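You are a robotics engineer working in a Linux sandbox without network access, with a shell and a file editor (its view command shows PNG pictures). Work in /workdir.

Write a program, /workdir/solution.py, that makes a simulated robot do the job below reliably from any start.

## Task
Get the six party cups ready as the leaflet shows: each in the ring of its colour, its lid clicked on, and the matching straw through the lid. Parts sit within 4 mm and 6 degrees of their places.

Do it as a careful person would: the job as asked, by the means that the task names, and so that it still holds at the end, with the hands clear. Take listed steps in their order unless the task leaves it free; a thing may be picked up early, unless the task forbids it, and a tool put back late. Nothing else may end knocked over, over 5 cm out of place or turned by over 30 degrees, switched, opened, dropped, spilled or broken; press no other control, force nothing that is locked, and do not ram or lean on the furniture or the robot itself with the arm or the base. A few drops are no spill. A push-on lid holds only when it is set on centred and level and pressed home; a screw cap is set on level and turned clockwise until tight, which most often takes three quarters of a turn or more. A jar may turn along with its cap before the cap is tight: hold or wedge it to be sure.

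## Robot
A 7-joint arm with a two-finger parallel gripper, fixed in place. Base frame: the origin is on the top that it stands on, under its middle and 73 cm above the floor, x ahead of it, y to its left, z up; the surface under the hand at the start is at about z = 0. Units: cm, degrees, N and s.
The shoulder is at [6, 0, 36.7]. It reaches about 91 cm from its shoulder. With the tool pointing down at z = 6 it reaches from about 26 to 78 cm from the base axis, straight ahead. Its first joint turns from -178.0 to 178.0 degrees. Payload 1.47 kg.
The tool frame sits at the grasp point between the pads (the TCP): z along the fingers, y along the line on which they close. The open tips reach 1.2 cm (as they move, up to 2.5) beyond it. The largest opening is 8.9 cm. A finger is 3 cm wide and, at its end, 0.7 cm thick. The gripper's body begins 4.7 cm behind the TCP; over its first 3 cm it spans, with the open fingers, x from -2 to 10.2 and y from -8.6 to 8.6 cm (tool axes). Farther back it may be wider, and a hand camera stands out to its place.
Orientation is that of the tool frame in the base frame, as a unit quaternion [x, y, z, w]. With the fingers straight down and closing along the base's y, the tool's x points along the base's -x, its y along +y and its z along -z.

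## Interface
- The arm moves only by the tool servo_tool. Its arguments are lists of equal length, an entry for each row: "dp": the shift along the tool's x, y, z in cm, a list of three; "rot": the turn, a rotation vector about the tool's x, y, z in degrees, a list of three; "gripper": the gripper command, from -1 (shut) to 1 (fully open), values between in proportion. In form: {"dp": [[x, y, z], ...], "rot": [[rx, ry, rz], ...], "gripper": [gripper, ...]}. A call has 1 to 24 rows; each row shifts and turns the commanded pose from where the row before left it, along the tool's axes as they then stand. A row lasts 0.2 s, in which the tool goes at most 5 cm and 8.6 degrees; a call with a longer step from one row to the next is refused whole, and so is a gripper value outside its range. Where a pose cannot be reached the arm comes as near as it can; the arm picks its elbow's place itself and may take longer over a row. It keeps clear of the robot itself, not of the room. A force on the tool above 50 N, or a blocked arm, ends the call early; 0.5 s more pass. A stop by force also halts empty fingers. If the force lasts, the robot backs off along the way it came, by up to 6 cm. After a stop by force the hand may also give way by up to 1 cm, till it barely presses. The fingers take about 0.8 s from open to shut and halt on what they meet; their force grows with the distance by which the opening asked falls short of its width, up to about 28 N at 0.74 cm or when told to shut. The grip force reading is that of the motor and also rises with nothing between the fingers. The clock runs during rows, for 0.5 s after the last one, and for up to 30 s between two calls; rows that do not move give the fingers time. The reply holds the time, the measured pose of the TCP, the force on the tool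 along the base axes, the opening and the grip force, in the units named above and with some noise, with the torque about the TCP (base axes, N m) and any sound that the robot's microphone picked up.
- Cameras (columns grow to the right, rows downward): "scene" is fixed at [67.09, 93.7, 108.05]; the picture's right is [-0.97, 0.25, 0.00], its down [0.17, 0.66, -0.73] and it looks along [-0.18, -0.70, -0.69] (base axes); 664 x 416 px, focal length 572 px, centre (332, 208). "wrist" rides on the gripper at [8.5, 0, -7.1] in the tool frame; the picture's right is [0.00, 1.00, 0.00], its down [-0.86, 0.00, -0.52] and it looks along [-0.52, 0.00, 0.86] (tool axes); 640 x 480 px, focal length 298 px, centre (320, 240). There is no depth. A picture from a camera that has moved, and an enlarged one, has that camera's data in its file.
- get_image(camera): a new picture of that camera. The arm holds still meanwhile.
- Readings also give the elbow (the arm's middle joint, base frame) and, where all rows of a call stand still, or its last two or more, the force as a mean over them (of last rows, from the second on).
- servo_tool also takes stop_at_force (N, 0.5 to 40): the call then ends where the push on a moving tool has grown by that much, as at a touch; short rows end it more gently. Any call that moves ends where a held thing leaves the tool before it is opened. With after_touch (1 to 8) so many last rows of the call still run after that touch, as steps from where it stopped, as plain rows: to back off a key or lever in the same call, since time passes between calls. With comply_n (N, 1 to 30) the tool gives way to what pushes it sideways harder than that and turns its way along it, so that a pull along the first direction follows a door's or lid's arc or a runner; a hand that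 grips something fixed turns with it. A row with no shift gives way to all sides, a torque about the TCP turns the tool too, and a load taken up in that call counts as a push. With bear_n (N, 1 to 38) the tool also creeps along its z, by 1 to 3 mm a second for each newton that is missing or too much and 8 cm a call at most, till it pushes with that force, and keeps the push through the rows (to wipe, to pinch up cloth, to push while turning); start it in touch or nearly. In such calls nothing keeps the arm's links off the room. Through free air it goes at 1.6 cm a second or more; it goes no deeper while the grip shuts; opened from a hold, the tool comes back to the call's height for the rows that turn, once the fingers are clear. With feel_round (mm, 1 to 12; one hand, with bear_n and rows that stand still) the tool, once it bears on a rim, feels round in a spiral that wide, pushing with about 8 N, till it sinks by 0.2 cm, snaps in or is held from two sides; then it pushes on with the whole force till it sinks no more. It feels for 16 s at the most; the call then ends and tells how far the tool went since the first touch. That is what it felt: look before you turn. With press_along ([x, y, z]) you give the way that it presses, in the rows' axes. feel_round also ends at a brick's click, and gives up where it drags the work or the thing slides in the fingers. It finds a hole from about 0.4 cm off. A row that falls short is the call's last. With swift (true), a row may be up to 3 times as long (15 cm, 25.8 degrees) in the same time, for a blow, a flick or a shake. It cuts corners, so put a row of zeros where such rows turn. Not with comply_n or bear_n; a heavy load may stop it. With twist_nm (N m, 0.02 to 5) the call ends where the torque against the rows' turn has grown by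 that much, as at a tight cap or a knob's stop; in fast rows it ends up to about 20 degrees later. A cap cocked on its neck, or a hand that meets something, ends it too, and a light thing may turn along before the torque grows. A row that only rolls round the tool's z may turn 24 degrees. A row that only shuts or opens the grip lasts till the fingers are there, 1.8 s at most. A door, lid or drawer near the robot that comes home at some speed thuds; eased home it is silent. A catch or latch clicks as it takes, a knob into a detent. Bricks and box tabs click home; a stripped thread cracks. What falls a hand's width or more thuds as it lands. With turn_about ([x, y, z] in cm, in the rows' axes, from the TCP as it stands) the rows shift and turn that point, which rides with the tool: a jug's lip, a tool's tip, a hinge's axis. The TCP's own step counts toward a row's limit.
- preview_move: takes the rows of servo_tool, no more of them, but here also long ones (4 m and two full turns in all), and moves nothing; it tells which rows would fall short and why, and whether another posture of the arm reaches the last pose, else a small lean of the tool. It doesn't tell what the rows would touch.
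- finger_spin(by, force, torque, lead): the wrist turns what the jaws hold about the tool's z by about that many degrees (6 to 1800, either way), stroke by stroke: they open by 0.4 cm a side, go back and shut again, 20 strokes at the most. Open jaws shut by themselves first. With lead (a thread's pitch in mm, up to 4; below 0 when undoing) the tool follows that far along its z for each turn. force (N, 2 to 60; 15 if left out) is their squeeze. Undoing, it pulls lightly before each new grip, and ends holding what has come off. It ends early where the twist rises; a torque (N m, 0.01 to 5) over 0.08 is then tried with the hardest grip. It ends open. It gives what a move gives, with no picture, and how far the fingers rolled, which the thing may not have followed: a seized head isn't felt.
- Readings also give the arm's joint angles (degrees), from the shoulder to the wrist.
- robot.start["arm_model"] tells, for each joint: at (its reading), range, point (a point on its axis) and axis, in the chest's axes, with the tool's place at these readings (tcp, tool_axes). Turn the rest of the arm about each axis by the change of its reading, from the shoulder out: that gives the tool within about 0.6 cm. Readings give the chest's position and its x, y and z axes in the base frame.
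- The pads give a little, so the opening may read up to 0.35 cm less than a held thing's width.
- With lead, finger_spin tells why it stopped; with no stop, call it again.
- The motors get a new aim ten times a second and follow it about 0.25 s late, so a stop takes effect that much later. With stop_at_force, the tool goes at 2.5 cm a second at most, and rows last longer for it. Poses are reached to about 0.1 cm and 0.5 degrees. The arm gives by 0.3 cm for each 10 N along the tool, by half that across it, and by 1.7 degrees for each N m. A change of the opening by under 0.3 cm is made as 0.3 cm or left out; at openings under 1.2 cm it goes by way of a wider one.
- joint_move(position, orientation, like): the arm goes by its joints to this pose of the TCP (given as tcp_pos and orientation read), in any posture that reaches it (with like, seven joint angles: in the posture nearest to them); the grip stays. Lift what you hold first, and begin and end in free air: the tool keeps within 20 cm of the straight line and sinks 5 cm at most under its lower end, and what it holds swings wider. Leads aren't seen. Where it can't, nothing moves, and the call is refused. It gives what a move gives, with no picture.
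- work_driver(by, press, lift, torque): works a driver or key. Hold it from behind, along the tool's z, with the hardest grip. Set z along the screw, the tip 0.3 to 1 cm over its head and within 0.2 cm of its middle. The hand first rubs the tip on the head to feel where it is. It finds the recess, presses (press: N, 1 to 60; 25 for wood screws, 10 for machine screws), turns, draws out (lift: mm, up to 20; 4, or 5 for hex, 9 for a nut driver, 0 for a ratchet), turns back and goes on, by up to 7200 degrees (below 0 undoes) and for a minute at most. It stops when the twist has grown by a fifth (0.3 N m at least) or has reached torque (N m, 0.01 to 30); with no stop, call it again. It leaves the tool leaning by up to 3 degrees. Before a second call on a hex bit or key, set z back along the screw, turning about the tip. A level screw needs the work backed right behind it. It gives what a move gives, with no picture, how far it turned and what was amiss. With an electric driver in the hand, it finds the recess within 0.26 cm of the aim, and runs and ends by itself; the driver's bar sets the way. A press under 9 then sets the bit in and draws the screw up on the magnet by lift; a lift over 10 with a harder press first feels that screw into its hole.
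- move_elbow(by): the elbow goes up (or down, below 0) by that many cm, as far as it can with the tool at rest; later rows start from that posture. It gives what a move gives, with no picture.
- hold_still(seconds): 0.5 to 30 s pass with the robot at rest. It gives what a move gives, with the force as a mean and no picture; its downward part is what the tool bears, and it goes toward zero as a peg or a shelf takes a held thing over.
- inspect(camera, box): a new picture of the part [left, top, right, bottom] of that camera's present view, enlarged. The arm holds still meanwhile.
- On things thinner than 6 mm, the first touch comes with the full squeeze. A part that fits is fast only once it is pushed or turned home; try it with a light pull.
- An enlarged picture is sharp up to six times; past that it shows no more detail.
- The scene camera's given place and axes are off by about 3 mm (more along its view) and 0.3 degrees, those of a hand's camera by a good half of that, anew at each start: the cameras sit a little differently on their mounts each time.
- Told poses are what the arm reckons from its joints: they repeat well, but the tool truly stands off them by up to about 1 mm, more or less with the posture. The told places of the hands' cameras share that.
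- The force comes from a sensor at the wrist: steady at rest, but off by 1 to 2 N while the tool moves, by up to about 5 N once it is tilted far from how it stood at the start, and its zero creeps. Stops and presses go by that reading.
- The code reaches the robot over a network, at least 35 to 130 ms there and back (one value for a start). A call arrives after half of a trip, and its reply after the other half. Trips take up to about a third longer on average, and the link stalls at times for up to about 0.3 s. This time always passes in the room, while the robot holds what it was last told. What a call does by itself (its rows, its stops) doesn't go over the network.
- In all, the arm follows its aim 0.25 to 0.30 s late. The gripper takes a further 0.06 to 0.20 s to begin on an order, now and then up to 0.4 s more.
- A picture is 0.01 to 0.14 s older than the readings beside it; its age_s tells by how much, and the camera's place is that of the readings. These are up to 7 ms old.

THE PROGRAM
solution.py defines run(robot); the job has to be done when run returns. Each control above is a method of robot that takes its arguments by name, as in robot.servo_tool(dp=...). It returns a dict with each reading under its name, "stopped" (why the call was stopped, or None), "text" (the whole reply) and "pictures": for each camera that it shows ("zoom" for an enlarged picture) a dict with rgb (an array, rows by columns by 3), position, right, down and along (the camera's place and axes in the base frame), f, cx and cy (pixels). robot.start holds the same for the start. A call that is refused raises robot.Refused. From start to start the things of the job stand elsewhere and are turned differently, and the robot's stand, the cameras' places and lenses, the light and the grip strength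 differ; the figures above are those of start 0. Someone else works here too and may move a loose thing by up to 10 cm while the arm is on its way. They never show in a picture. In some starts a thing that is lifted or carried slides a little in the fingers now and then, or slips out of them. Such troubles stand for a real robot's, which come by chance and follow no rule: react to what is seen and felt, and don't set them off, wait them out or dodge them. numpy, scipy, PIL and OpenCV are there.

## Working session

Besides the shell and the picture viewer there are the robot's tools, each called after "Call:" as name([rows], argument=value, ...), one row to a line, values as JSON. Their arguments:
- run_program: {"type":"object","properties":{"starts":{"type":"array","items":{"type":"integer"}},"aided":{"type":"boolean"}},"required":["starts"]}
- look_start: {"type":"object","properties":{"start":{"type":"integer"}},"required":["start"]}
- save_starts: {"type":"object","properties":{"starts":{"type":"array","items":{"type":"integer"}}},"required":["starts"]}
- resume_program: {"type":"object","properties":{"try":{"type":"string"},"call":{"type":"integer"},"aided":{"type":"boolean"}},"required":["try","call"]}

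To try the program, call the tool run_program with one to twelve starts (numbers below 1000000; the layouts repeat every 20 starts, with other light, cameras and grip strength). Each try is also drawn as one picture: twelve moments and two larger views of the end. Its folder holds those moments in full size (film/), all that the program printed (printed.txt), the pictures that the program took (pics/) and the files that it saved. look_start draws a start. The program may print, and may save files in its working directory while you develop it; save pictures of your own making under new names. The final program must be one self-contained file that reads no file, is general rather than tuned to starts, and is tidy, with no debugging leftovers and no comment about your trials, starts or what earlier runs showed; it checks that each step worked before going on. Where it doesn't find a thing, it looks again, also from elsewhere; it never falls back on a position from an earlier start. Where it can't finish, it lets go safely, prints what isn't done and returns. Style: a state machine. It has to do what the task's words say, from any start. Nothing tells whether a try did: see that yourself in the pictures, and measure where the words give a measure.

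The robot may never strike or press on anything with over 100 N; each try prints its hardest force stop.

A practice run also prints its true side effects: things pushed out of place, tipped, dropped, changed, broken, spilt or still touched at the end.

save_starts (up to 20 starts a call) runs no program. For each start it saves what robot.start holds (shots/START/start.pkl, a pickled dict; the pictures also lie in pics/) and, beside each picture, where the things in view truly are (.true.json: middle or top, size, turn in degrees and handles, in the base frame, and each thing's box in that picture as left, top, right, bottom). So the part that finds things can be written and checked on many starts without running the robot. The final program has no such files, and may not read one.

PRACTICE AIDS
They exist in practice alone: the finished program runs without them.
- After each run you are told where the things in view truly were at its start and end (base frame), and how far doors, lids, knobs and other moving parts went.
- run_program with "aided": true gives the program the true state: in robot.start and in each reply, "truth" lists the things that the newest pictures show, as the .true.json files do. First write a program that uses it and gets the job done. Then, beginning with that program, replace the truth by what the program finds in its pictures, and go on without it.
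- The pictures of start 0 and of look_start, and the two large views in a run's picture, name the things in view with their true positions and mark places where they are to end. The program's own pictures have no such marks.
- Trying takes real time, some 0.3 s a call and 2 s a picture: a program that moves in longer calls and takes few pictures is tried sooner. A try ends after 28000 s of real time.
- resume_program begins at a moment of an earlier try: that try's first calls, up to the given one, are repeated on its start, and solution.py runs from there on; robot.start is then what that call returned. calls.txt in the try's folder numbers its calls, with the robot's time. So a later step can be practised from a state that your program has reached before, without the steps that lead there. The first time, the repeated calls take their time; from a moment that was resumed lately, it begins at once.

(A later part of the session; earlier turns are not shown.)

View /workdir/view/a.png

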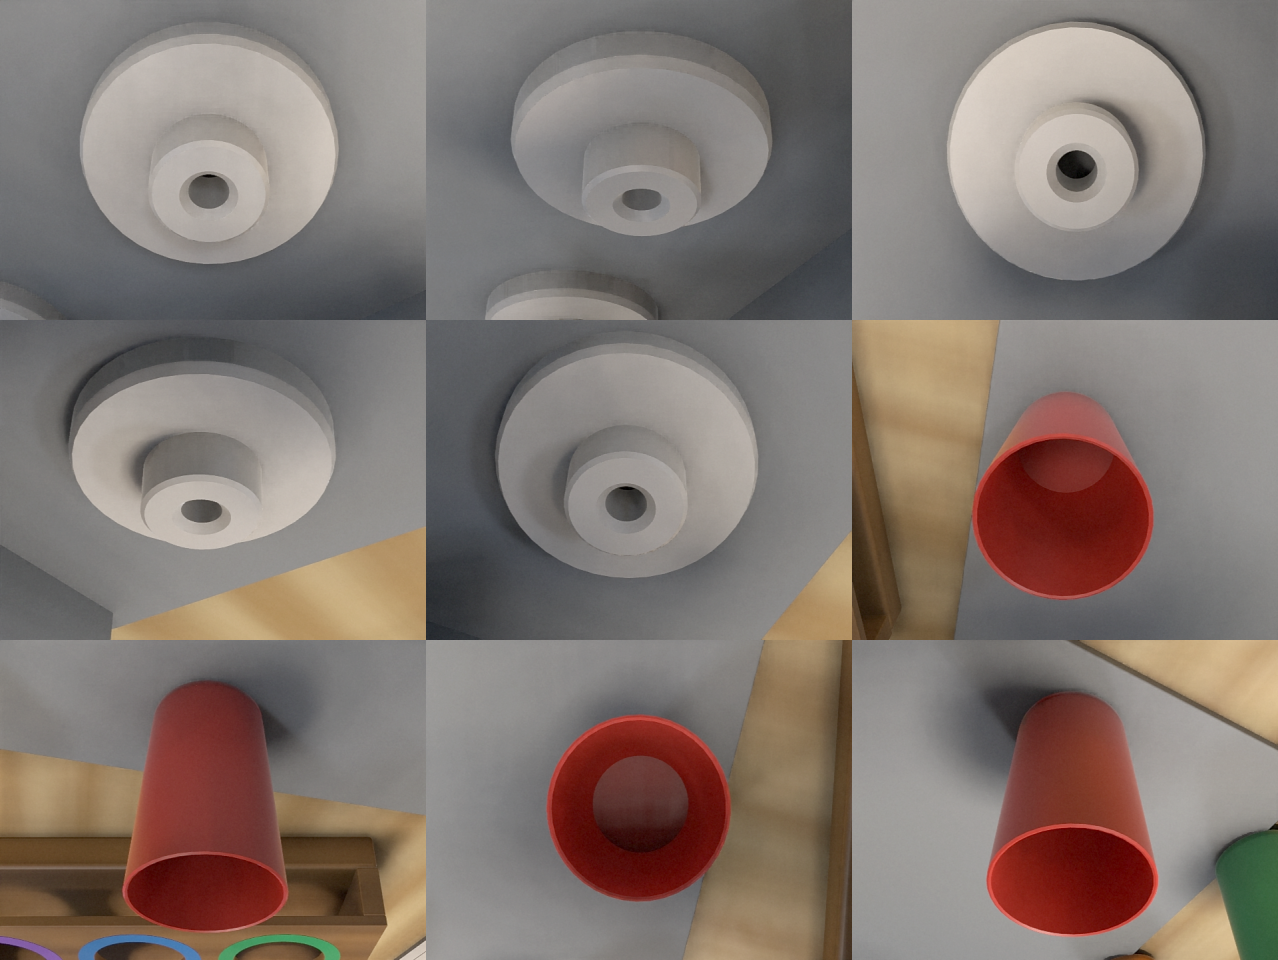

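```bash
cd /workdir && ls && ls src dev runs && wc -l src/* && cat build.sh && cat src/a_head.py src/b_view.py
```

```text
__pycache__
build.sh
dev
pics
runs
shots
solution.py
src
start0
view
dev:
base_x.py
cal.pkl
collect.py
common.py
kin.py
load.py
mont.py
replay.py
t1.py
t2.py
t3.py
t4.py
t5.py
t6.py
t7.py
world.pkl

runs:
002_start0
003_start0
004_start0
005_start14
005_start4
006_start113
006_start137
006_start158
006_start179
006_start20
006_start42
006_start65
006_start88
007_start0
008_start0
009_start0
009_start14
009_start4
010_start0

src:
a_head.py
b_view.py
c_parts.py
d_plan.py
e_scene.py
f_hand.py
g_job.py
z_debug.py
  198 src/a_head.py
  309 src/b_view.py
  252 src/c_parts.py
  309 src/d_plan.py
   56 src/e_scene.py
  105 src/f_hand.py
  268 src/g_job.py
   66 src/z_debug.py
 1563 total
#!/bin/bash
cd /workdir
if [ "$1" = final ]; then cat src/[a-h]_*.py > solution.py; else cat src/[a-h]_*.py src/z_debug.py > solution.py; fi
python3 -m py_compile solution.py && wc -l solution.py
"""Party cup set: six cups into their rings, six lids clicked on, six straws through the lids.

Things are found by fitting their known shapes to pictures of the wrist camera, whose mount is
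calibrated on the carrier's rings. Grasps and routes are checked against a model of the hand, the
arm and all that was seen. A state machine takes the leaflet's steps in order and checks each one.
Units: cm, degrees, N; base frame unless said otherwise.
"""
from collections import Counter
from dataclasses import dataclass

import cv2
import numpy as np
from scipy.optimize import linear_sum_assignment
from scipy.spatial.transform import Rotation

# The set. Heights of a part are measured from its foot along its axis.
KINDS = ("cup", "lid", "straw")
COLOURS = ("yellow", "orange", "red", "purple", "blue", "green")
HUES = {"red": (-14, 11), "orange": (15, 33), "yellow": (40, 68),
        "green": (95, 170), "blue": (195, 235), "purple": (248, 305)}
SATURATION = {"red": 0.52, "orange": 0.62, "yellow": 0.53, "green": 0.33, "blue": 0.40, "purple": 0.30}
SLOTS = {"red": (-8.2, 4.2), "orange": (0.0, 4.2), "yellow": (8.2, 4.2),
         "green": (-8.2, -4.2), "blue": (0.0, -4.2), "purple": (8.2, -4.2)}
MAT_TOP = 0.6
CARRIER_HALF, CARRIER_TOP, CARRIER_FLOOR = (13.5, 8.8), 5.8, 2.2
RING_INNER, RING_OUTER = 2.65, 3.6
CUP_HEIGHT, CUP_RIM, CUP_FOOT, CUP_WALL = 8.5, 2.88, 2.27, 0.16
LID_RADIUS, LID_DISC, LID_HEIGHT = 3.1, 0.9, 2.25
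HUB_RADIUS, CHAMFER_RADIUS, HOLE_RADIUS = 1.37, 0.67, 0.45
STRAW_LENGTH, STRAW_RADIUS = 15.0, 0.4
RACK_TOP, RACK_PITCH = 4.1, 4.4
LID_RESTING, LID_SEATED, STRAW_SEATED = 10.1, 9.97, 2.6
LEAFLET_WIDTH, LEAFLET_HEIGHT, LEAFLET_SLOPE = 42.0, 29.7, 60.0

# The robot.
SHOULDER = np.array([6.0, 0.0, 36.7])
FULL_GAP = 8.9
CAMERA_AT = np.array([8.5, 0.0, -7.1])
LINE_OF_SIGHT = np.array([-0.36, 0.0, 0.933])

# Handling: a part's width, the fingers' opening round it, the opening asked to hold it, how much a
# slanted grasp is disliked, and how far short of a grasp the hand stops to look.
WIDTH = {"cup": 5.6, "lid": 2.72, "straw": 0.7}
OPENING = {"cup": 7.3, "lid": 4.3, "straw": 2.6}
SQUEEZE = {"cup": 5.25, "lid": 0.0, "straw": 0.45}
LEAN_PRICE = {"cup": 0.35, "lid": 0.9, "straw": 0.5}
STANDOFF = 7.5

EX, EY, EZ = np.eye(3)
TOOL_DOWN = np.diag([1.0, -1.0, -1.0])


class Trouble(Exception):
    """A step that did not go as it should."""


# ---------------------------------------------------------------- geometry

def unit(v):
    v = np.asarray(v, float)
    return v / np.maximum(np.linalg.norm(v, axis=-1, keepdims=True), 1e-12)


def turn(rotvec):
    """Matrix of a rotation vector in degrees."""
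    return Rotation.from_rotvec(np.asarray(rotvec, float), degrees=True).as_matrix()


def turn_of(matrix):
    return Rotation.from_matrix(matrix).as_rotvec(degrees=True)


def angle_between(a, b):
    return float(np.degrees(np.arccos(np.clip(unit(a) @ unit(b), -1, 1))))


def align(a, b):
    """The least rotation that takes direction a to direction b."""
    normal = np.cross(a, b)
    if np.linalg.norm(normal) < 1e-9:
        normal = across(a)[0]
    return turn(unit(normal) * angle_between(a, b))


def across(axis):
    """Two unit vectors square to the axis and to each other."""
    first = unit(np.cross(axis, EY if abs(axis[1]) < 0.8 else EX))
    return first, np.cross(axis, first)


def wrap(degrees):
    return (degrees + 180.0) % 360.0 - 180.0


def heading(degrees):
    return np.array([np.cos(np.radians(degrees)), np.sin(np.radians(degrees)), 0.0])


def bearing(point):
    """Direction of a point as seen from the arm's first axis."""
    return float(np.degrees(np.arctan2(point[1] - SHOULDER[1], point[0] - SHOULDER[0])))


def reach(point):
    return float(np.hypot(point[0] - SHOULDER[0], point[1] - SHOULDER[1]))


def apart(a, b):
    """Distance seen from above."""
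    return float(np.hypot(a[0] - b[0], a[1] - b[1]))


def tool_axes(yaw, lean):
    """Fingers down and the camera on the side of yaw; lean swings the fingers to that side."""
    return turn(np.multiply.outer(yaw, EZ)) @ turn(np.multiply.outer(lean, -EY)) @ TOOL_DOWN


def tip_reach(gap):
    """How far the finger tips lie beyond the TCP; the fingers swing on 5.5 cm links."""
    return np.sqrt(5.5 ** 2 - (gap / 2 - 0.9) ** 2) - 3.0


@dataclass
class Pose:
    """A place and the axes there; or a stack of these."""
    p: np.ndarray
    R: np.ndarray

    def to_base(self, points):
        return np.asarray(points) @ self.R.T + self.p

    def to_local(self, points):
        return (np.asarray(points) - self.p) @ self.R

    def moved(self, shift):
        return Pose(self.p + shift, self.R)

    def backed(self, distance):
        return self.moved(-distance * self.R[..., 2])

    def __getitem__(self, index):
        return Pose(self.p[index], self.R[index])


@dataclass(eq=False)
class Part:
    """A cup, lid or straw: the middle of its foot, its axis, and how well a picture bore it out."""
    kind: str
    colour: str
    foot: np.ndarray
    axis: np.ndarray
    score: float = 0.0

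    def at(self, height):
        return self.foot + np.multiply.outer(height, self.axis)

    @property
    def name(self):
        return f"{self.colour} {self.kind}" if self.colour else self.kind

    @property
    def length(self):
        return {"cup": CUP_HEIGHT, "lid": LID_HEIGHT, "straw": STRAW_LENGTH}[self.kind]

    @property
    def middle(self):
        return self.at(self.length / 2)

    @property
    def top(self):
        return self.at(self.length)

    @property
    def tilt(self):
        return angle_between(self.axis, EZ)

    def placed(self, foot, axis):
        return Part(self.kind, self.colour, np.asarray(foot, float), unit(axis), self.score)

    def seen_from(self, pose):
        return self.placed(pose.to_local(self.foot), self.axis @ pose.R)

    def carried_by(self, pose):
        return self.placed(pose.to_base(self.foot), pose.R @ self.axis)


@dataclass
class Fixture:
    """The carrier, the rack or the leaflet: where it stands and how it is turned."""
    centre: np.ndarray
    yaw: float
    score: float = 0.0

    def at(self, x, y, z):
        return np.r_[self.centre[:2], z] + x * heading(self.yaw) + y * heading(self.yaw + 90)

    def slot(self, colour, z=CARRIER_TOP):
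        return self.at(*SLOTS[colour], z)


# ---------------------------------------------------------------- pictures

def ramp(x, low, high):
    return np.clip((x - low) / (high - low), 0, 1)


def sample(image, uv, outside=0.0):
    """Bilinear values of an image at picture coordinates of any shape."""
    flat = np.nan_to_num(uv.reshape(-1, 2) - 0.5).clip(-1e4, 1e4).astype(np.float32)
    count = len(flat)
    grid = np.zeros((max(-(-count // 1024), 1) * 1024, 2), np.float32)
    grid[:count] = flat
    values = cv2.remap(image, grid.reshape(-1, 1024, 2), None, cv2.INTER_LINEAR,
                       borderMode=cv2.BORDER_CONSTANT, borderValue=outside)
    return values.reshape(-1, *image.shape[2:])[:count].reshape(uv.shape[:-1] + image.shape[2:])


def box_corners(xs, ys, zs):
    return np.array([[x, y, z] for x in xs for y in ys for z in zs], float)


def hand_hulls(gap):
    """Convex pieces of the hand that the wrist camera can see, in the tool frame."""
    tip, half = tip_reach(gap), gap / 2
    pieces = [box_corners((-2, 2.1), (-5.2, 5.2), (-6.5, -4.6))]
    for side in (1, -1):
        pad = box_corners((-1.55, 1.55), (side * half, side * (half + 0.8)), (tip - 4.0, tip))
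        joint = box_corners((-1.6, 1.6), (side * half, side * (half + 2.1)), (tip - 5.4, tip - 3.7))
        links = box_corners((-1.6, 1.6), (side * min(half, 1.3), side * (half + 4.0)), (-6.5, tip - 6.0))
        pieces += [np.vstack([pad, joint[joint[:, 2] > tip - 4] * [0.6, 1, 1]]), np.vstack([joint, links])]
    return pieces


def told_pose(picture):
    axes = np.column_stack([picture[key] for key in ("right", "down", "along")])
    return Pose(np.asarray(picture["position"], float), Rotation.from_matrix(axes).as_matrix())


class Camera:
    """What is learnt about the wrist camera: its colour cast and how it sits on its mount."""

    def __init__(self):
        self.gains = np.ones(3, np.float32)
        self.mount = np.zeros(6)

    def balance(self, pictures):
        """Find the greys, as the cluster of colours nearest to neutral, and make them neutral."""
        pixels = np.vstack([p["rgb"][::4, ::4].reshape(-1, 3) for p in pictures]).astype(float)
        pixels = pixels[(pixels.min(1) > 45) & (pixels.max(1) < 250)]
        tint = np.log(pixels[:, [0, 2]] / pixels[:, [1]])
        grey = np.zeros(2)
        for radius in (0.26, 0.22, 0.18, 0.14, 0.12, 0.12):
            near = np.linalg.norm(tint - grey, axis=1) < radius
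            if near.any():
                grey = tint[near].mean(0)
        self.gains = np.exp([-grey[0], 0.0, -grey[1]]).astype(np.float32)


class View:
    """A wrist picture with its camera's pose, the tool's pose and a mask of what the hand hides."""

    def __init__(self, picture, tool, gap, camera):
        self.tool = tool
        self.f, self.centre = picture["f"], np.array([picture["cx"], picture["cy"]])
        self.told = told_pose(picture)
        self.remount(camera.mount)
        self.rgb = picture["rgb"].astype(np.float32) * camera.gains / 255
        self.tone = np.sqrt(cv2.GaussianBlur(self.rgb, (0, 0), 0.7))
        self.hsv = cv2.cvtColor(cv2.GaussianBlur(self.rgb, (0, 0), 0.8), cv2.COLOR_RGB2HSV)
        self.maps = {}
        hand = self.outline([self.tool.to_base(hull) for hull in hand_hulls(gap)])
        margin = 2 * int(self.f / 100) + 1
        self.free = 1 - cv2.dilate(hand, np.ones((margin, margin), np.uint8)).astype(np.float32)

    def remount(self, mount):
        self.eye = Pose(self.told.to_base(mount[:3]), self.told.R @ turn(mount[3:]))

    def project(self, points):
        local = self.eye.to_local(points)
        return self.centre + self.f * local[..., :2] / np.maximum(local[..., 2:], 0.5)

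    def ray(self, uv):
        return self.eye.R @ np.r_[(np.asarray(uv) - self.centre) / self.f, 1.0]

    def on_level(self, uv, z):
        """The point at height z that shows at these picture coordinates."""
        ray = self.ray(uv)
        return self.eye.p + ray * (z - self.eye.p[2]) / min(ray[2], -1e-3)

    def scale(self, point):
        """Pixels per cm at a point."""
        return self.f / max(self.eye.to_local(point)[2], 0.5)

    def sees(self, points):
        return sample(self.free, self.project(points)) > 0.99

    def outline(self, hulls):
        """A mask of the convex hulls of some sets of points."""
        mask = np.zeros(self.rgb.shape[:2], np.uint8)
        for hull in hulls:
            uv = np.int32((self.project(hull).clip(-4000, 4000) - 0.5) * 8)
            cv2.fillConvexPoly(mask, cv2.convexHull(uv), 1, shift=3)
        return mask

    def shade(self, name):
        """How surely each pixel has one of the set's colours, or is "grey", from 0 to 1."""
        if name not in self.maps:
            hue, saturation, value = cv2.split(self.hsv)
            if name == "grey":
                shade = 1 - ramp(saturation, 0.22, 0.34)
            else:
                low, high = HUES[name]
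                off = np.abs(wrap(hue - (low + high) / 2)) - (high - low) / 2
                shade = (1 - ramp(off, -2, 3)) * ramp(saturation, SATURATION[name] - 0.06, SATURATION[name] + 0.06)
            self.maps[name] = (shade * ramp(value, 0.03, 0.06)).astype(np.float32)
        return self.maps[name]


def level_grid(centre, half, step, z):
    """Points of a level square; rows run along y and columns along x."""
    ticks = np.arange(-half, half + step / 2, step)
    x, y = np.meshgrid(centre[0] + ticks, centre[1] + ticks)
    return np.stack([x, y, np.full_like(x, z)], -1)


def annulus(inner, outer, step):
    ticks = np.arange(-round(outer / step), round(outer / step) + 1) * step
    radius = np.hypot(*np.meshgrid(ticks, ticks))
    kernel = ((radius >= inner) & (radius <= outer)).astype(np.float32)
    return kernel / kernel.sum()


def shifted(image, shift):
    """The value that lies this many cells away, for each cell of a map."""
    return cv2.warpAffine(image, np.float32([[1, 0, -shift[0]], [0, 1, -shift[1]]]), image.shape[::-1])


def convolve(image, kernel):
    return cv2.filter2D(image, -1, kernel, borderType=cv2.BORDER_CONSTANT)


# ---------------------------------------------------------------- fitting shapes to edges

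@dataclass
class Edge:
    """Points on one edge of a shape, with the direction in which each leads off the shape.

    The shape's side of the edge should have the colour inside; where it has not, as on a glossy wall
    seen at a slant, the edge counts with the weight pale.
    """
    points: np.ndarray
    along: np.ndarray
    off: np.ndarray
    shown: np.ndarray
    inside: str = None
    outside_differs: bool = False
    contrast: float = 0.06
    pale: float = 0.0


def circle(centre, axis, radius, count):
    """Points of a circle with their tangents and outward directions."""
    first, second = across(axis)
    angles = np.arange(count)[:, None] * 2 * np.pi / count
    radial = np.cos(angles) * first + np.sin(angles) * second
    return centre + radius * radial, np.cross(axis, radial), radial


def find_edge(view, edge, span):
    """Search across an edge for the step in the picture: its place, the way across and a weight."""
    uv = view.project(edge.points)
    along = unit(view.project(edge.points + 0.02 * edge.along) - uv)
    normal = along[:, ::-1] * [1, -1]
    normal *= np.where(np.sum(normal * (view.project(edge.points + 0.02 * edge.off) - uv), 1) < 0, -1, 1)[:, None]
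    offsets = np.arange(-span - 3, span + 3.1, 0.5)
    probes = uv[:, None] + offsets[:, None] * normal[:, None]
    tone = sum(sample(view.tone, probes + side * along[:, None]) for side in (-1, 0, 1)) / 3
    step = np.linalg.norm(tone[:, 8:-4] - tone[:, 4:-8], axis=2)
    gate = np.ones_like(step)
    if edge.inside:
        shade = sample(view.shade(edge.inside), probes)
        gate *= edge.pale + (1 - edge.pale) * np.maximum(shade[:, 2:-10], shade[:, :-12])
        if edge.outside_differs:
            gate *= 1 - 0.7 * np.minimum(shade[:, 10:-2], shade[:, 12:])
    offsets = offsets[6:-6]
    rows = np.arange(len(uv))
    peaks = (step[:, 1:-1] >= step[:, :-2]) & (step[:, 1:-1] > step[:, 2:])
    merit = peaks * (np.sqrt(step) * gate * (1 - 0.5 * (offsets / span) ** 2))[:, 1:-1]
    best = merit.argmax(1) + 1
    left, middle, right = (step[rows, best + k] for k in (-1, 0, 1))
    offset = offsets[best] + 0.25 * (right - left) / np.maximum(2 * middle - left - right, 1e-6)
    usable = edge.shown & (sample(view.free, probes[:, [4, -5]]).min(1) > 0.99)
    weight = usable * peaks[rows, best - 1] * gate[rows, best] * ramp(middle / edge.contrast, 0.25, 1.0)
    return uv + offset.clip(-span, span)[:, None] * normal, normal, weight, usable


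def fit_edges(views, shape, start, spread, spans, visible=None, pixel=0.5):
    """Fit shape(x, view), a list of edges, to pictures, with a prior of this spread round start.

    Returns x and the share of the visible edge points that the pictures bear out.
    """
    start, spread = np.asarray(start, float), np.asarray(spread, float)
    x = start.copy()

    def misses(at, found):
        gaps = []
        for view, (targets, normals) in zip(views, found):
            points = np.vstack([edge.points for edge in shape(at, view)])
            gaps.append(np.sum((view.project(points) - targets) * normals, 1))
        return np.concatenate(gaps)

    for span in spans:
        hits = [[np.concatenate(column) for column in zip(*(find_edge(view, e, span) for e in (visible or shape)(x, view)))]
                for view in views]
        found = [hit[:2] for hit in hits]
        weight, usable = (np.concatenate([hit[k] for hit in hits]) for k in (2, 3))
        miss = misses(x, found)
        slopes = np.column_stack([(misses(x + 1e-3 * e, found) - miss) / 1e-3 for e in np.eye(len(x))])
        change = np.zeros(len(x))
        for width in np.geomspace(span / 2, max(span / 6, pixel), 5):
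            w = weight / (1 + ((miss + slopes @ change) / width) ** 2) ** 2 / max(span / 3, 2 * pixel) ** 2
            normal = slopes.T @ (w[:, None] * slopes) + np.diag(spread ** -2.0)
            change = -np.linalg.solve(normal, slopes.T @ (w * miss) + (x - start) / spread ** 2)
        x = x + change
    borne = weight * (np.abs(miss + slopes @ change) < 2.5 * pixel)
    return x, float(borne.sum() / max(usable.sum(), 0.25 * len(usable), 1))


def hidden_by(view, points, parts):
    """Which points lie behind one of these cups or lids, as the camera sees them."""
    hidden = np.zeros(len(points), bool)
    lines = points - view.eye.p
    for part in parts:
        low, high = {"cup": (CUP_FOOT, CUP_RIM), "lid": (LID_RADIUS, LID_RADIUS),
                     "straw": (STRAW_RADIUS, STRAW_RADIUS)}[part.kind]
        length = LID_DISC if part.kind == "lid" else part.length
        for share in np.linspace(0, 1, {"cup": 9, "lid": 2, "straw": 30}[part.kind]):
            centre = part.at(share * length) - view.eye.p
            facing = lines @ part.axis
            way = (centre @ part.axis) / np.where(np.abs(facing) < 1e-6, 1e-6, facing)
            off = np.linalg.norm(way[:, None] * lines - centre, axis=1)
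            hidden |= (way > 0) & (way < 0.995) & (off < low + share * (high - low) + 0.15)
    return hidden


# ---------------------------------------------------------------- the carrier

def ring_edges(carrier, view, parts):
    edges = []
    for colour in COLOURS:
        centre = carrier.slot(colour)
        filled = any(part.kind == "cup" and apart(part.foot, centre) < 1 for part in parts)
        for radius, sense in ((RING_OUTER, 1), (RING_INNER, -1))[:1 if filled else 2]:
            points, along, radial = circle(centre, EZ, radius, 36)
            edges.append(Edge(points, along, sense * radial, ~hidden_by(view, points, parts), colour, True, 0.08))
    return edges


def fit_carrier(views, guess, parts=(), spans=(6, 3, 2)):
    """Refine the carrier's pose; parts may hide it, and those that stand in it move with it."""
    def at(x):
        return Fixture(x[:2], x[2])

    def shape(x, view):
        return ring_edges(at(x), view, parts)

    x, score = fit_edges(views, shape, np.r_[guess.centre[:2], guess.yaw], (2, 2, 10), spans)
    return Fixture(x[:2], x[2], score)


def search_carrier(views, centre, half, step=0.5):
    """The pose at which the pattern of coloured rings shows best in the pictures."""
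    grid = level_grid(centre, half, step, CARRIER_TOP)
    band, beyond = annulus(RING_INNER + 0.1, RING_OUTER - 0.1, step), annulus(RING_OUTER + 0.3, RING_OUTER + 1.1, step)
    uvs = [view.project(grid) for view in views]
    frees = [sample(view.free, uv) * ramp(view.eye.p[2] / np.linalg.norm(grid - view.eye.p, axis=2), 0.45, 0.7)
             for view, uv in zip(views, uvs)]
    seen = sum(frees)
    rings = {}
    for colour in COLOURS:
        shade = sum(sample(view.shade(colour), uv) * free for view, uv, free in zip(views, uvs, frees))
        shade = (shade / np.maximum(seen, 0.5)).astype(np.float32)
        rings[colour] = np.sqrt(np.maximum(convolve(shade, band) - convolve(shade, beyond), 0))
    best = Fixture(np.asarray(centre[:2], float), 0.0)
    for yaw in range(-180, 180, 3):
        total = 0
        for colour in COLOURS:
            total = total + shifted(rings[colour], Fixture(np.zeros(2), yaw).slot(colour) / step)
        peak = np.unravel_index(total.argmax(), total.shape)
        if total[peak] / 6 > best.score:
            best = Fixture(grid[peak][:2], float(yaw), float(total[peak] / 6))
    return best


def calibrate(views, carrier, camera):
    """Find the camera's mount from pictures of the rings taken from several sides."""
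    def shape(x, view):
        view.remount(x[3:])
        return ring_edges(Fixture(x[:2], x[2]), view, ())

    start = np.r_[carrier.centre[:2], carrier.yaw, np.zeros(6)]
    x, score = fit_edges(views, shape, start, (2, 2, 10) + (0.2,) * 3 + (0.25,) * 3, (8, 6, 4, 2, 2))
    for view in views:
        view.remount(x[3:])
    if score > 0.6:
        camera.mount = x[3:]
    return Fixture(x[:2], x[2], score)
```

```bash
cd /workdir && cat src/c_parts.py
```

```text
# ---------------------------------------------------------------- cups, lids and straws

def cone_edges(view, part, low, high, count, colour, contrast, pale=0.0):
    """Edges of a cone between two (height, radius) pairs: the two sides, then per end its outline
    and the arc that crosses the cone itself."""
    (h0, r0), (h1, r1) = low, high
    slope = (r1 - r0) / (h1 - h0)
    eye = view.eye.p - part.foot
    eye_height = eye @ part.axis
    toward = eye - eye_height * part.axis
    cosine = (r0 + slope * (eye_height - h0)) / max(np.linalg.norm(toward), 1e-6)
    toward = unit(toward)
    sideways = np.cross(part.axis, toward)
    shares = np.linspace(0.06, 0.94, max(int((h1 - h0) * 2), 3))
    edges = []
    for side in (1, -1):
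        c = np.clip(cosine, -1, 1)
        radial = c * toward + side * np.sqrt(1 - c * c) * sideways
        points = part.at(h0 + shares * (h1 - h0)) + np.outer(r0 + shares * (r1 - r0), radial)
        every = np.ones((len(points), 1))
        edges.append(Edge(points, every * (part.axis + slope * radial), every * radial,
                          np.full(len(points), abs(cosine) < 0.97), colour, True, contrast, pale))
    for (height, radius), end in ((low, -1), (high, 1)):
        points, along, radial = circle(part.at(height), part.axis, radius, count)
        front = radial @ toward > cosine
        faced = end * (eye_height - height) > 0
        off = radial if faced else np.tile(end * part.axis, (count, 1))
        edges.append(Edge(points, along, off, front != faced, colour, True, contrast, pale))
        edges.append(Edge(points, along, radial, front & faced, colour, False, contrast, pale))
    return edges


def part_edges(view, part):
    if part.kind == "straw":
        return cone_edges(view, part, (0, STRAW_RADIUS), (STRAW_LENGTH, STRAW_RADIUS), 16, part.colour, 0.06, 0.4)
    from_above = unit(view.eye.p - part.top) @ part.axis
    if part.kind == "cup":
        edges = cone_edges(view, part, (0, CUP_FOOT), (CUP_HEIGHT, CUP_RIM), 48, part.colour, 0.06, 0.7)
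        points, along, radial = circle(part.top, part.axis, CUP_RIM - CUP_WALL, 48)
        edges[-1] = Edge(points, along, -radial, np.full(48, from_above > 0.1), part.colour, False, 0.06)
        edges[-2].shown &= view.scale(part.top) > 20 or from_above <= 0.1
        return edges
    edges = cone_edges(view, part, (0, LID_RADIUS), (LID_DISC, LID_RADIUS), 48, None, 0.03)
    hub = cone_edges(view, part, (LID_DISC, HUB_RADIUS), (LID_HEIGHT, HUB_RADIUS), 24, None, 0.02)
    for edge in hub:
        edge.shown &= from_above > 0
    fine = view.scale(part.top) > 20
    for depth, radius, shown in ((0.0, CHAMFER_RADIUS, fine and from_above > 0.2), (0.18, HOLE_RADIUS, from_above > 0.6)):
        points, along, radial = circle(part.at(LID_HEIGHT - depth), part.axis, radius, 20)
        hub.append(Edge(points, along, radial, np.full(20, shown), None, False, 0.03))
    return edges + hub


def part_hull(part):
    low, high, length = {"cup": (CUP_FOOT, CUP_RIM, CUP_HEIGHT), "lid": (LID_RADIUS, LID_RADIUS, LID_DISC),
                         "straw": (STRAW_RADIUS, STRAW_RADIUS, STRAW_LENGTH)}[part.kind]
    return np.vstack([circle(part.foot, part.axis, low, 24)[0], circle(part.at(length), part.axis, high, 24)[0]])


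def fit_part(views, guess, spread, tilt, spans, pivot=None, frame=np.eye(3), others=(), floor=None):
    """Refine a part's pose.

    Its point at the height pivot may shift by about spread along the frame's axes, and its axis may
    swing by about tilt. Other parts may hide it, and so does all that lies under the height floor.
    """
    pivot = guess.length / 2 if pivot is None else pivot
    swings = np.array(across(guess.axis))

    def at(x):
        axis = unit(guess.axis + np.radians(x[3:]) @ swings)
        return guess.placed(guess.at(pivot) + frame @ x[:3] - pivot * axis, axis)

    def shape(x, view):
        return part_edges(view, at(x))

    def visible(x, view):
        edges = shape(x, view)
        for edge in edges:
            if floor is not None:
                edge.shown = edge.shown & (edge.points[:, 2] > floor)
            if others:
                edge.shown = edge.shown & ~hidden_by(view, edge.points, others)
        return edges

    x, score = fit_edges(views, shape, np.zeros(5), np.r_[np.broadcast_to(spread, 3), tilt, tilt], spans, visible=visible)
    part = at(x)
    part.score = score
    return part


def peaks(response, least, spacing, most):
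    """Indices of the highest separate peaks of a map."""
    size = 2 * int(spacing) + 1
    top = (response >= cv2.dilate(response, np.ones((size, size), np.uint8))) & (response > least)
    return sorted(zip(*np.nonzero(top)), key=lambda index: -response[index])[:most]


def disc_kernel(radius):
    size = 2 * max(int(round(radius)), 1) + 1
    return cv2.getStructuringElement(cv2.MORPH_ELLIPSE, (size, size))


def distinct(parts, spacing):
    """The best of each group of fits that lie at one place."""
    kept = []
    for part in sorted(parts, key=lambda part: -part.score):
        if all(np.linalg.norm(part.middle - other.middle) > spacing for other in kept):
            kept.append(part)
    return kept


def colour_fill(view, part, others=()):
    """The share of a part's visible outline that has its colour."""
    inside = view.outline([part_hull(part)]) * view.free
    for colour in COLOURS:
        if colour != part.colour:
            inside = inside * (1 - view.shade(colour))
    return float((inside * view.shade(part.colour)).sum() / max(inside.sum(), 1))


def detect_cups(view, colour, ignore=None):
    """Cups of a colour that stand on the table."""
    mask = np.uint8(view.shade(colour) * view.free > 0.5)
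    if ignore is not None:
        mask &= 1 - ignore
    pixels = view.f / view.eye.p[2]
    mask = cv2.morphologyEx(mask, cv2.MORPH_CLOSE, disc_kernel(0.15 * pixels))
    mask = cv2.morphologyEx(mask, cv2.MORPH_OPEN, disc_kernel(0.35 * pixels))
    cups = []
    for contour in cv2.findContours(mask, cv2.RETR_EXTERNAL, cv2.CHAIN_APPROX_SIMPLE)[0]:
        moments = cv2.moments(cv2.convexHull(contour))
        if moments["m00"] < 60:
            continue
        centroid = np.array([moments["m10"], moments["m01"]]) / moments["m00"] + 0.5
        middle = view.on_level(centroid, 5.6)
        scale = view.scale(middle)
        if reach(middle) > 105 or not 12 < moments["m00"] / scale ** 2 < 90:
            continue
        guess = Part("cup", colour, np.r_[middle[:2], 0.5], EZ)
        cup = fit_part([view], guess, (1.5, 1.5, 0.15), 8, np.maximum(np.array([1.3, 0.8, 0.4, 0.2, 0]) * scale, 2))
        cup.score *= float(ramp(colour_fill(view, cup), 0.4, 0.75))
        cups.append(cup)
    return cups


def lid_response(view, grid, step):
    """How much the picture looks like a white disc with a dark hole at each point of a level grid."""
    white = np.log(cv2.GaussianBlur(view.rgb.min(2), (0, 0), 0.8) + 0.02)
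    uv = view.project(grid)
    free = sample(view.free, uv)
    level = sample(white, uv) * free

    def mean(inner, outer):
        kernel = annulus(inner, outer, step)
        return convolve(level, kernel) / np.maximum(convolve(free, kernel), 0.05)

    disc = mean(2.0, 2.9)
    hole = sample(white, view.project(grid + (LID_HEIGHT - LID_DISC - 0.15) * EZ))
    hole = cv2.erode(hole, np.ones((3, 3), np.uint8))
    grey = convolve(sample(view.shade("grey"), uv), annulus(0, 2.8, step))
    return (np.clip(disc - mean(3.3, 4.0), 0, 0.6) * np.clip(disc - hole + 0.1, 0, 0.6) * ramp(grey, 0.5, 0.8)
            * (convolve(free, annulus(0, 3.4, step)) > 0.75)).astype(np.float32)


def detect_lids(view, centre, half, foot=MAT_TOP, others=(), most=9):
    """Lids that lie right side up at about this height, in a square round a point."""
    step = 0.3
    grid = level_grid(centre, half + 4, step, foot + LID_DISC)
    lids = []
    for index in peaks(lid_response(view, grid, step), 0.03, 2 / step, most):
        guess = Part("lid", None, np.r_[grid[index][:2], foot], EZ)
        if unit(view.eye.p - guess.foot)[2] > 0.6:
            spans = np.maximum(np.array([0.45, 0.3, 0, 0]) * view.scale(guess.foot), 2)
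            lids.append(fit_part([view], guess, (0.6, 0.6, 0.1), 4, spans, others=others))
    return lids


def straw_response(views, colour, grid, foot=MAT_TOP, floor=RACK_TOP):
    """How much the pictures look as if a straw of this colour stood at each point of a level grid."""
    top = foot + STRAW_LENGTH
    probes = [(z, 1.0) for z in np.linspace(floor + 0.4, top - 0.2, 10)] + [(top + 1.6, -0.7), (floor - 1.8, -0.7)]
    hits, seen = 0, 0
    for view in views:
        pixels = view.f / max(view.eye.p[2] - top, 10)
        shade = view.shade(colour)
        thin = cv2.dilate(shade - cv2.morphologyEx(shade, cv2.MORPH_OPEN, disc_kernel(0.8 * pixels)), disc_kernel(1))
        for z, weight in probes:
            uv = view.project(grid + z * EZ)
            free = sample(view.free, uv)
            hits = hits + weight * free * sample(thin, uv)
            seen = seen + max(weight, 0) * free
    return cv2.GaussianBlur((hits / (seen + 3)).astype(np.float32), (0, 0), 0.7)


def search_rack(views, centre, half, step=0.35):
    """The row of six straws: the rack's pose, with its yaw leading away from the robot, and the straws."""
    grid = level_grid(centre, half, step, 0.0)
    responses = np.array([straw_response(views, colour, grid) for colour in COLOURS])
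    places = (np.arange(6) - 2.5) * RACK_PITCH
    anyone = cv2.dilate(responses.max(0), disc_kernel(1))
    rack = Fixture(np.asarray(centre[:2], float), 0.0)
    for yaw in range(0, 180, 2):
        total = sum(shifted(anyone, place * heading(yaw + 90) / step) for place in places) / 6
        peak = np.unravel_index(total.argmax(), total.shape)
        if total[peak] > rack.score:
            rack = Fixture(grid[peak][:2], yaw if heading(yaw) @ (grid[peak] - SHOULDER) > 0 else yaw - 180, total[peak])
    masks = [np.linalg.norm(grid - rack.at(0, place, 0), axis=2) < 1.2 for place in places]
    merits = np.array([[(response * mask).max() for mask in masks] for response in responses])
    straws = []
    for row, column in zip(*linear_sum_assignment(-merits)):
        peak = np.unravel_index((responses[row] * masks[column] + 1e-3 * masks[column]).argmax(), anyone.shape)
        straws.append(Part("straw", COLOURS[row], grid[peak] + MAT_TOP * EZ, EZ, float(merits[row, column])))
    return rack, straws


# ---------------------------------------------------------------- the leaflet

def leaflet_edge(leaflet, count):
    """The border of the leaflet, a white sheet whose foot is at its centre and that leans toward its yaw."""
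    slope = np.radians(LEAFLET_SLOPE)
    way, up = heading(leaflet.yaw + 90), np.cos(slope) * heading(leaflet.yaw) + np.sin(slope) * EZ
    middle = leaflet.at(0, 0, MAT_TOP) + LEAFLET_HEIGHT / 2 * up
    shares = np.linspace(-0.46, 0.46, count)[:, None]
    sides = [(middle + side * depth / 2 * off + shares * length * along, along + 0 * shares, side * off + 0 * shares)
             for along, length, off, depth in ((way, LEAFLET_WIDTH, up, LEAFLET_HEIGHT), (up, LEAFLET_HEIGHT, way, LEAFLET_WIDTH))
             for side in (1, -1)]
    return Edge(*(np.vstack(column) for column in zip(*sides)), np.ones(4 * count, bool), "grey", False, 0.04)


def search_leaflet(views, rack):
    """The leaflet stands at the back of the table, about in line with the rack."""
    behind, aside = np.meshgrid(np.arange(-4, 24, 0.8), np.arange(-60, 60, 0.8))
    grid = rack.at(behind[..., None], aside[..., None], 0)
    whites = [np.log(cv2.GaussianBlur(view.rgb.min(2), (0, 0), 1.0) + 0.02) for view in views]
    best = Fixture(rack.centre, rack.yaw)
    for yaw in rack.yaw + np.arange(-12, 13, 2):
        border = leaflet_edge(Fixture(np.zeros(2), yaw), 7)
        total, seen = 0, 0
        for view, white in zip(views, whites):
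            inner, outer = (view.project(grid[:, :, None] + border.points + side * border.off) for side in (-0.6, 0.6))
            free = sample(view.free, inner) * sample(view.free, outer)
            step = np.clip(sample(white, inner) - sample(white, outer), -0.3, 0.3) * sample(view.shade("grey"), inner)
            total, seen = total + (free * step).sum(2), seen + free.sum(2)
        response = total / (seen + 30)
        peak = np.unravel_index(response.argmax(), response.shape)
        if response[peak] > best.score:
            best = Fixture(grid[peak][:2], yaw, response[peak])
    x, score = fit_edges(views, lambda x, view: [leaflet_edge(Fixture(x[:2], x[2]), 24)],
                         np.r_[best.centre, best.yaw], (1, 1, 3), (8, 5, 3), pixel=1.0)
    return Fixture(x[:2], x[2], score)
```

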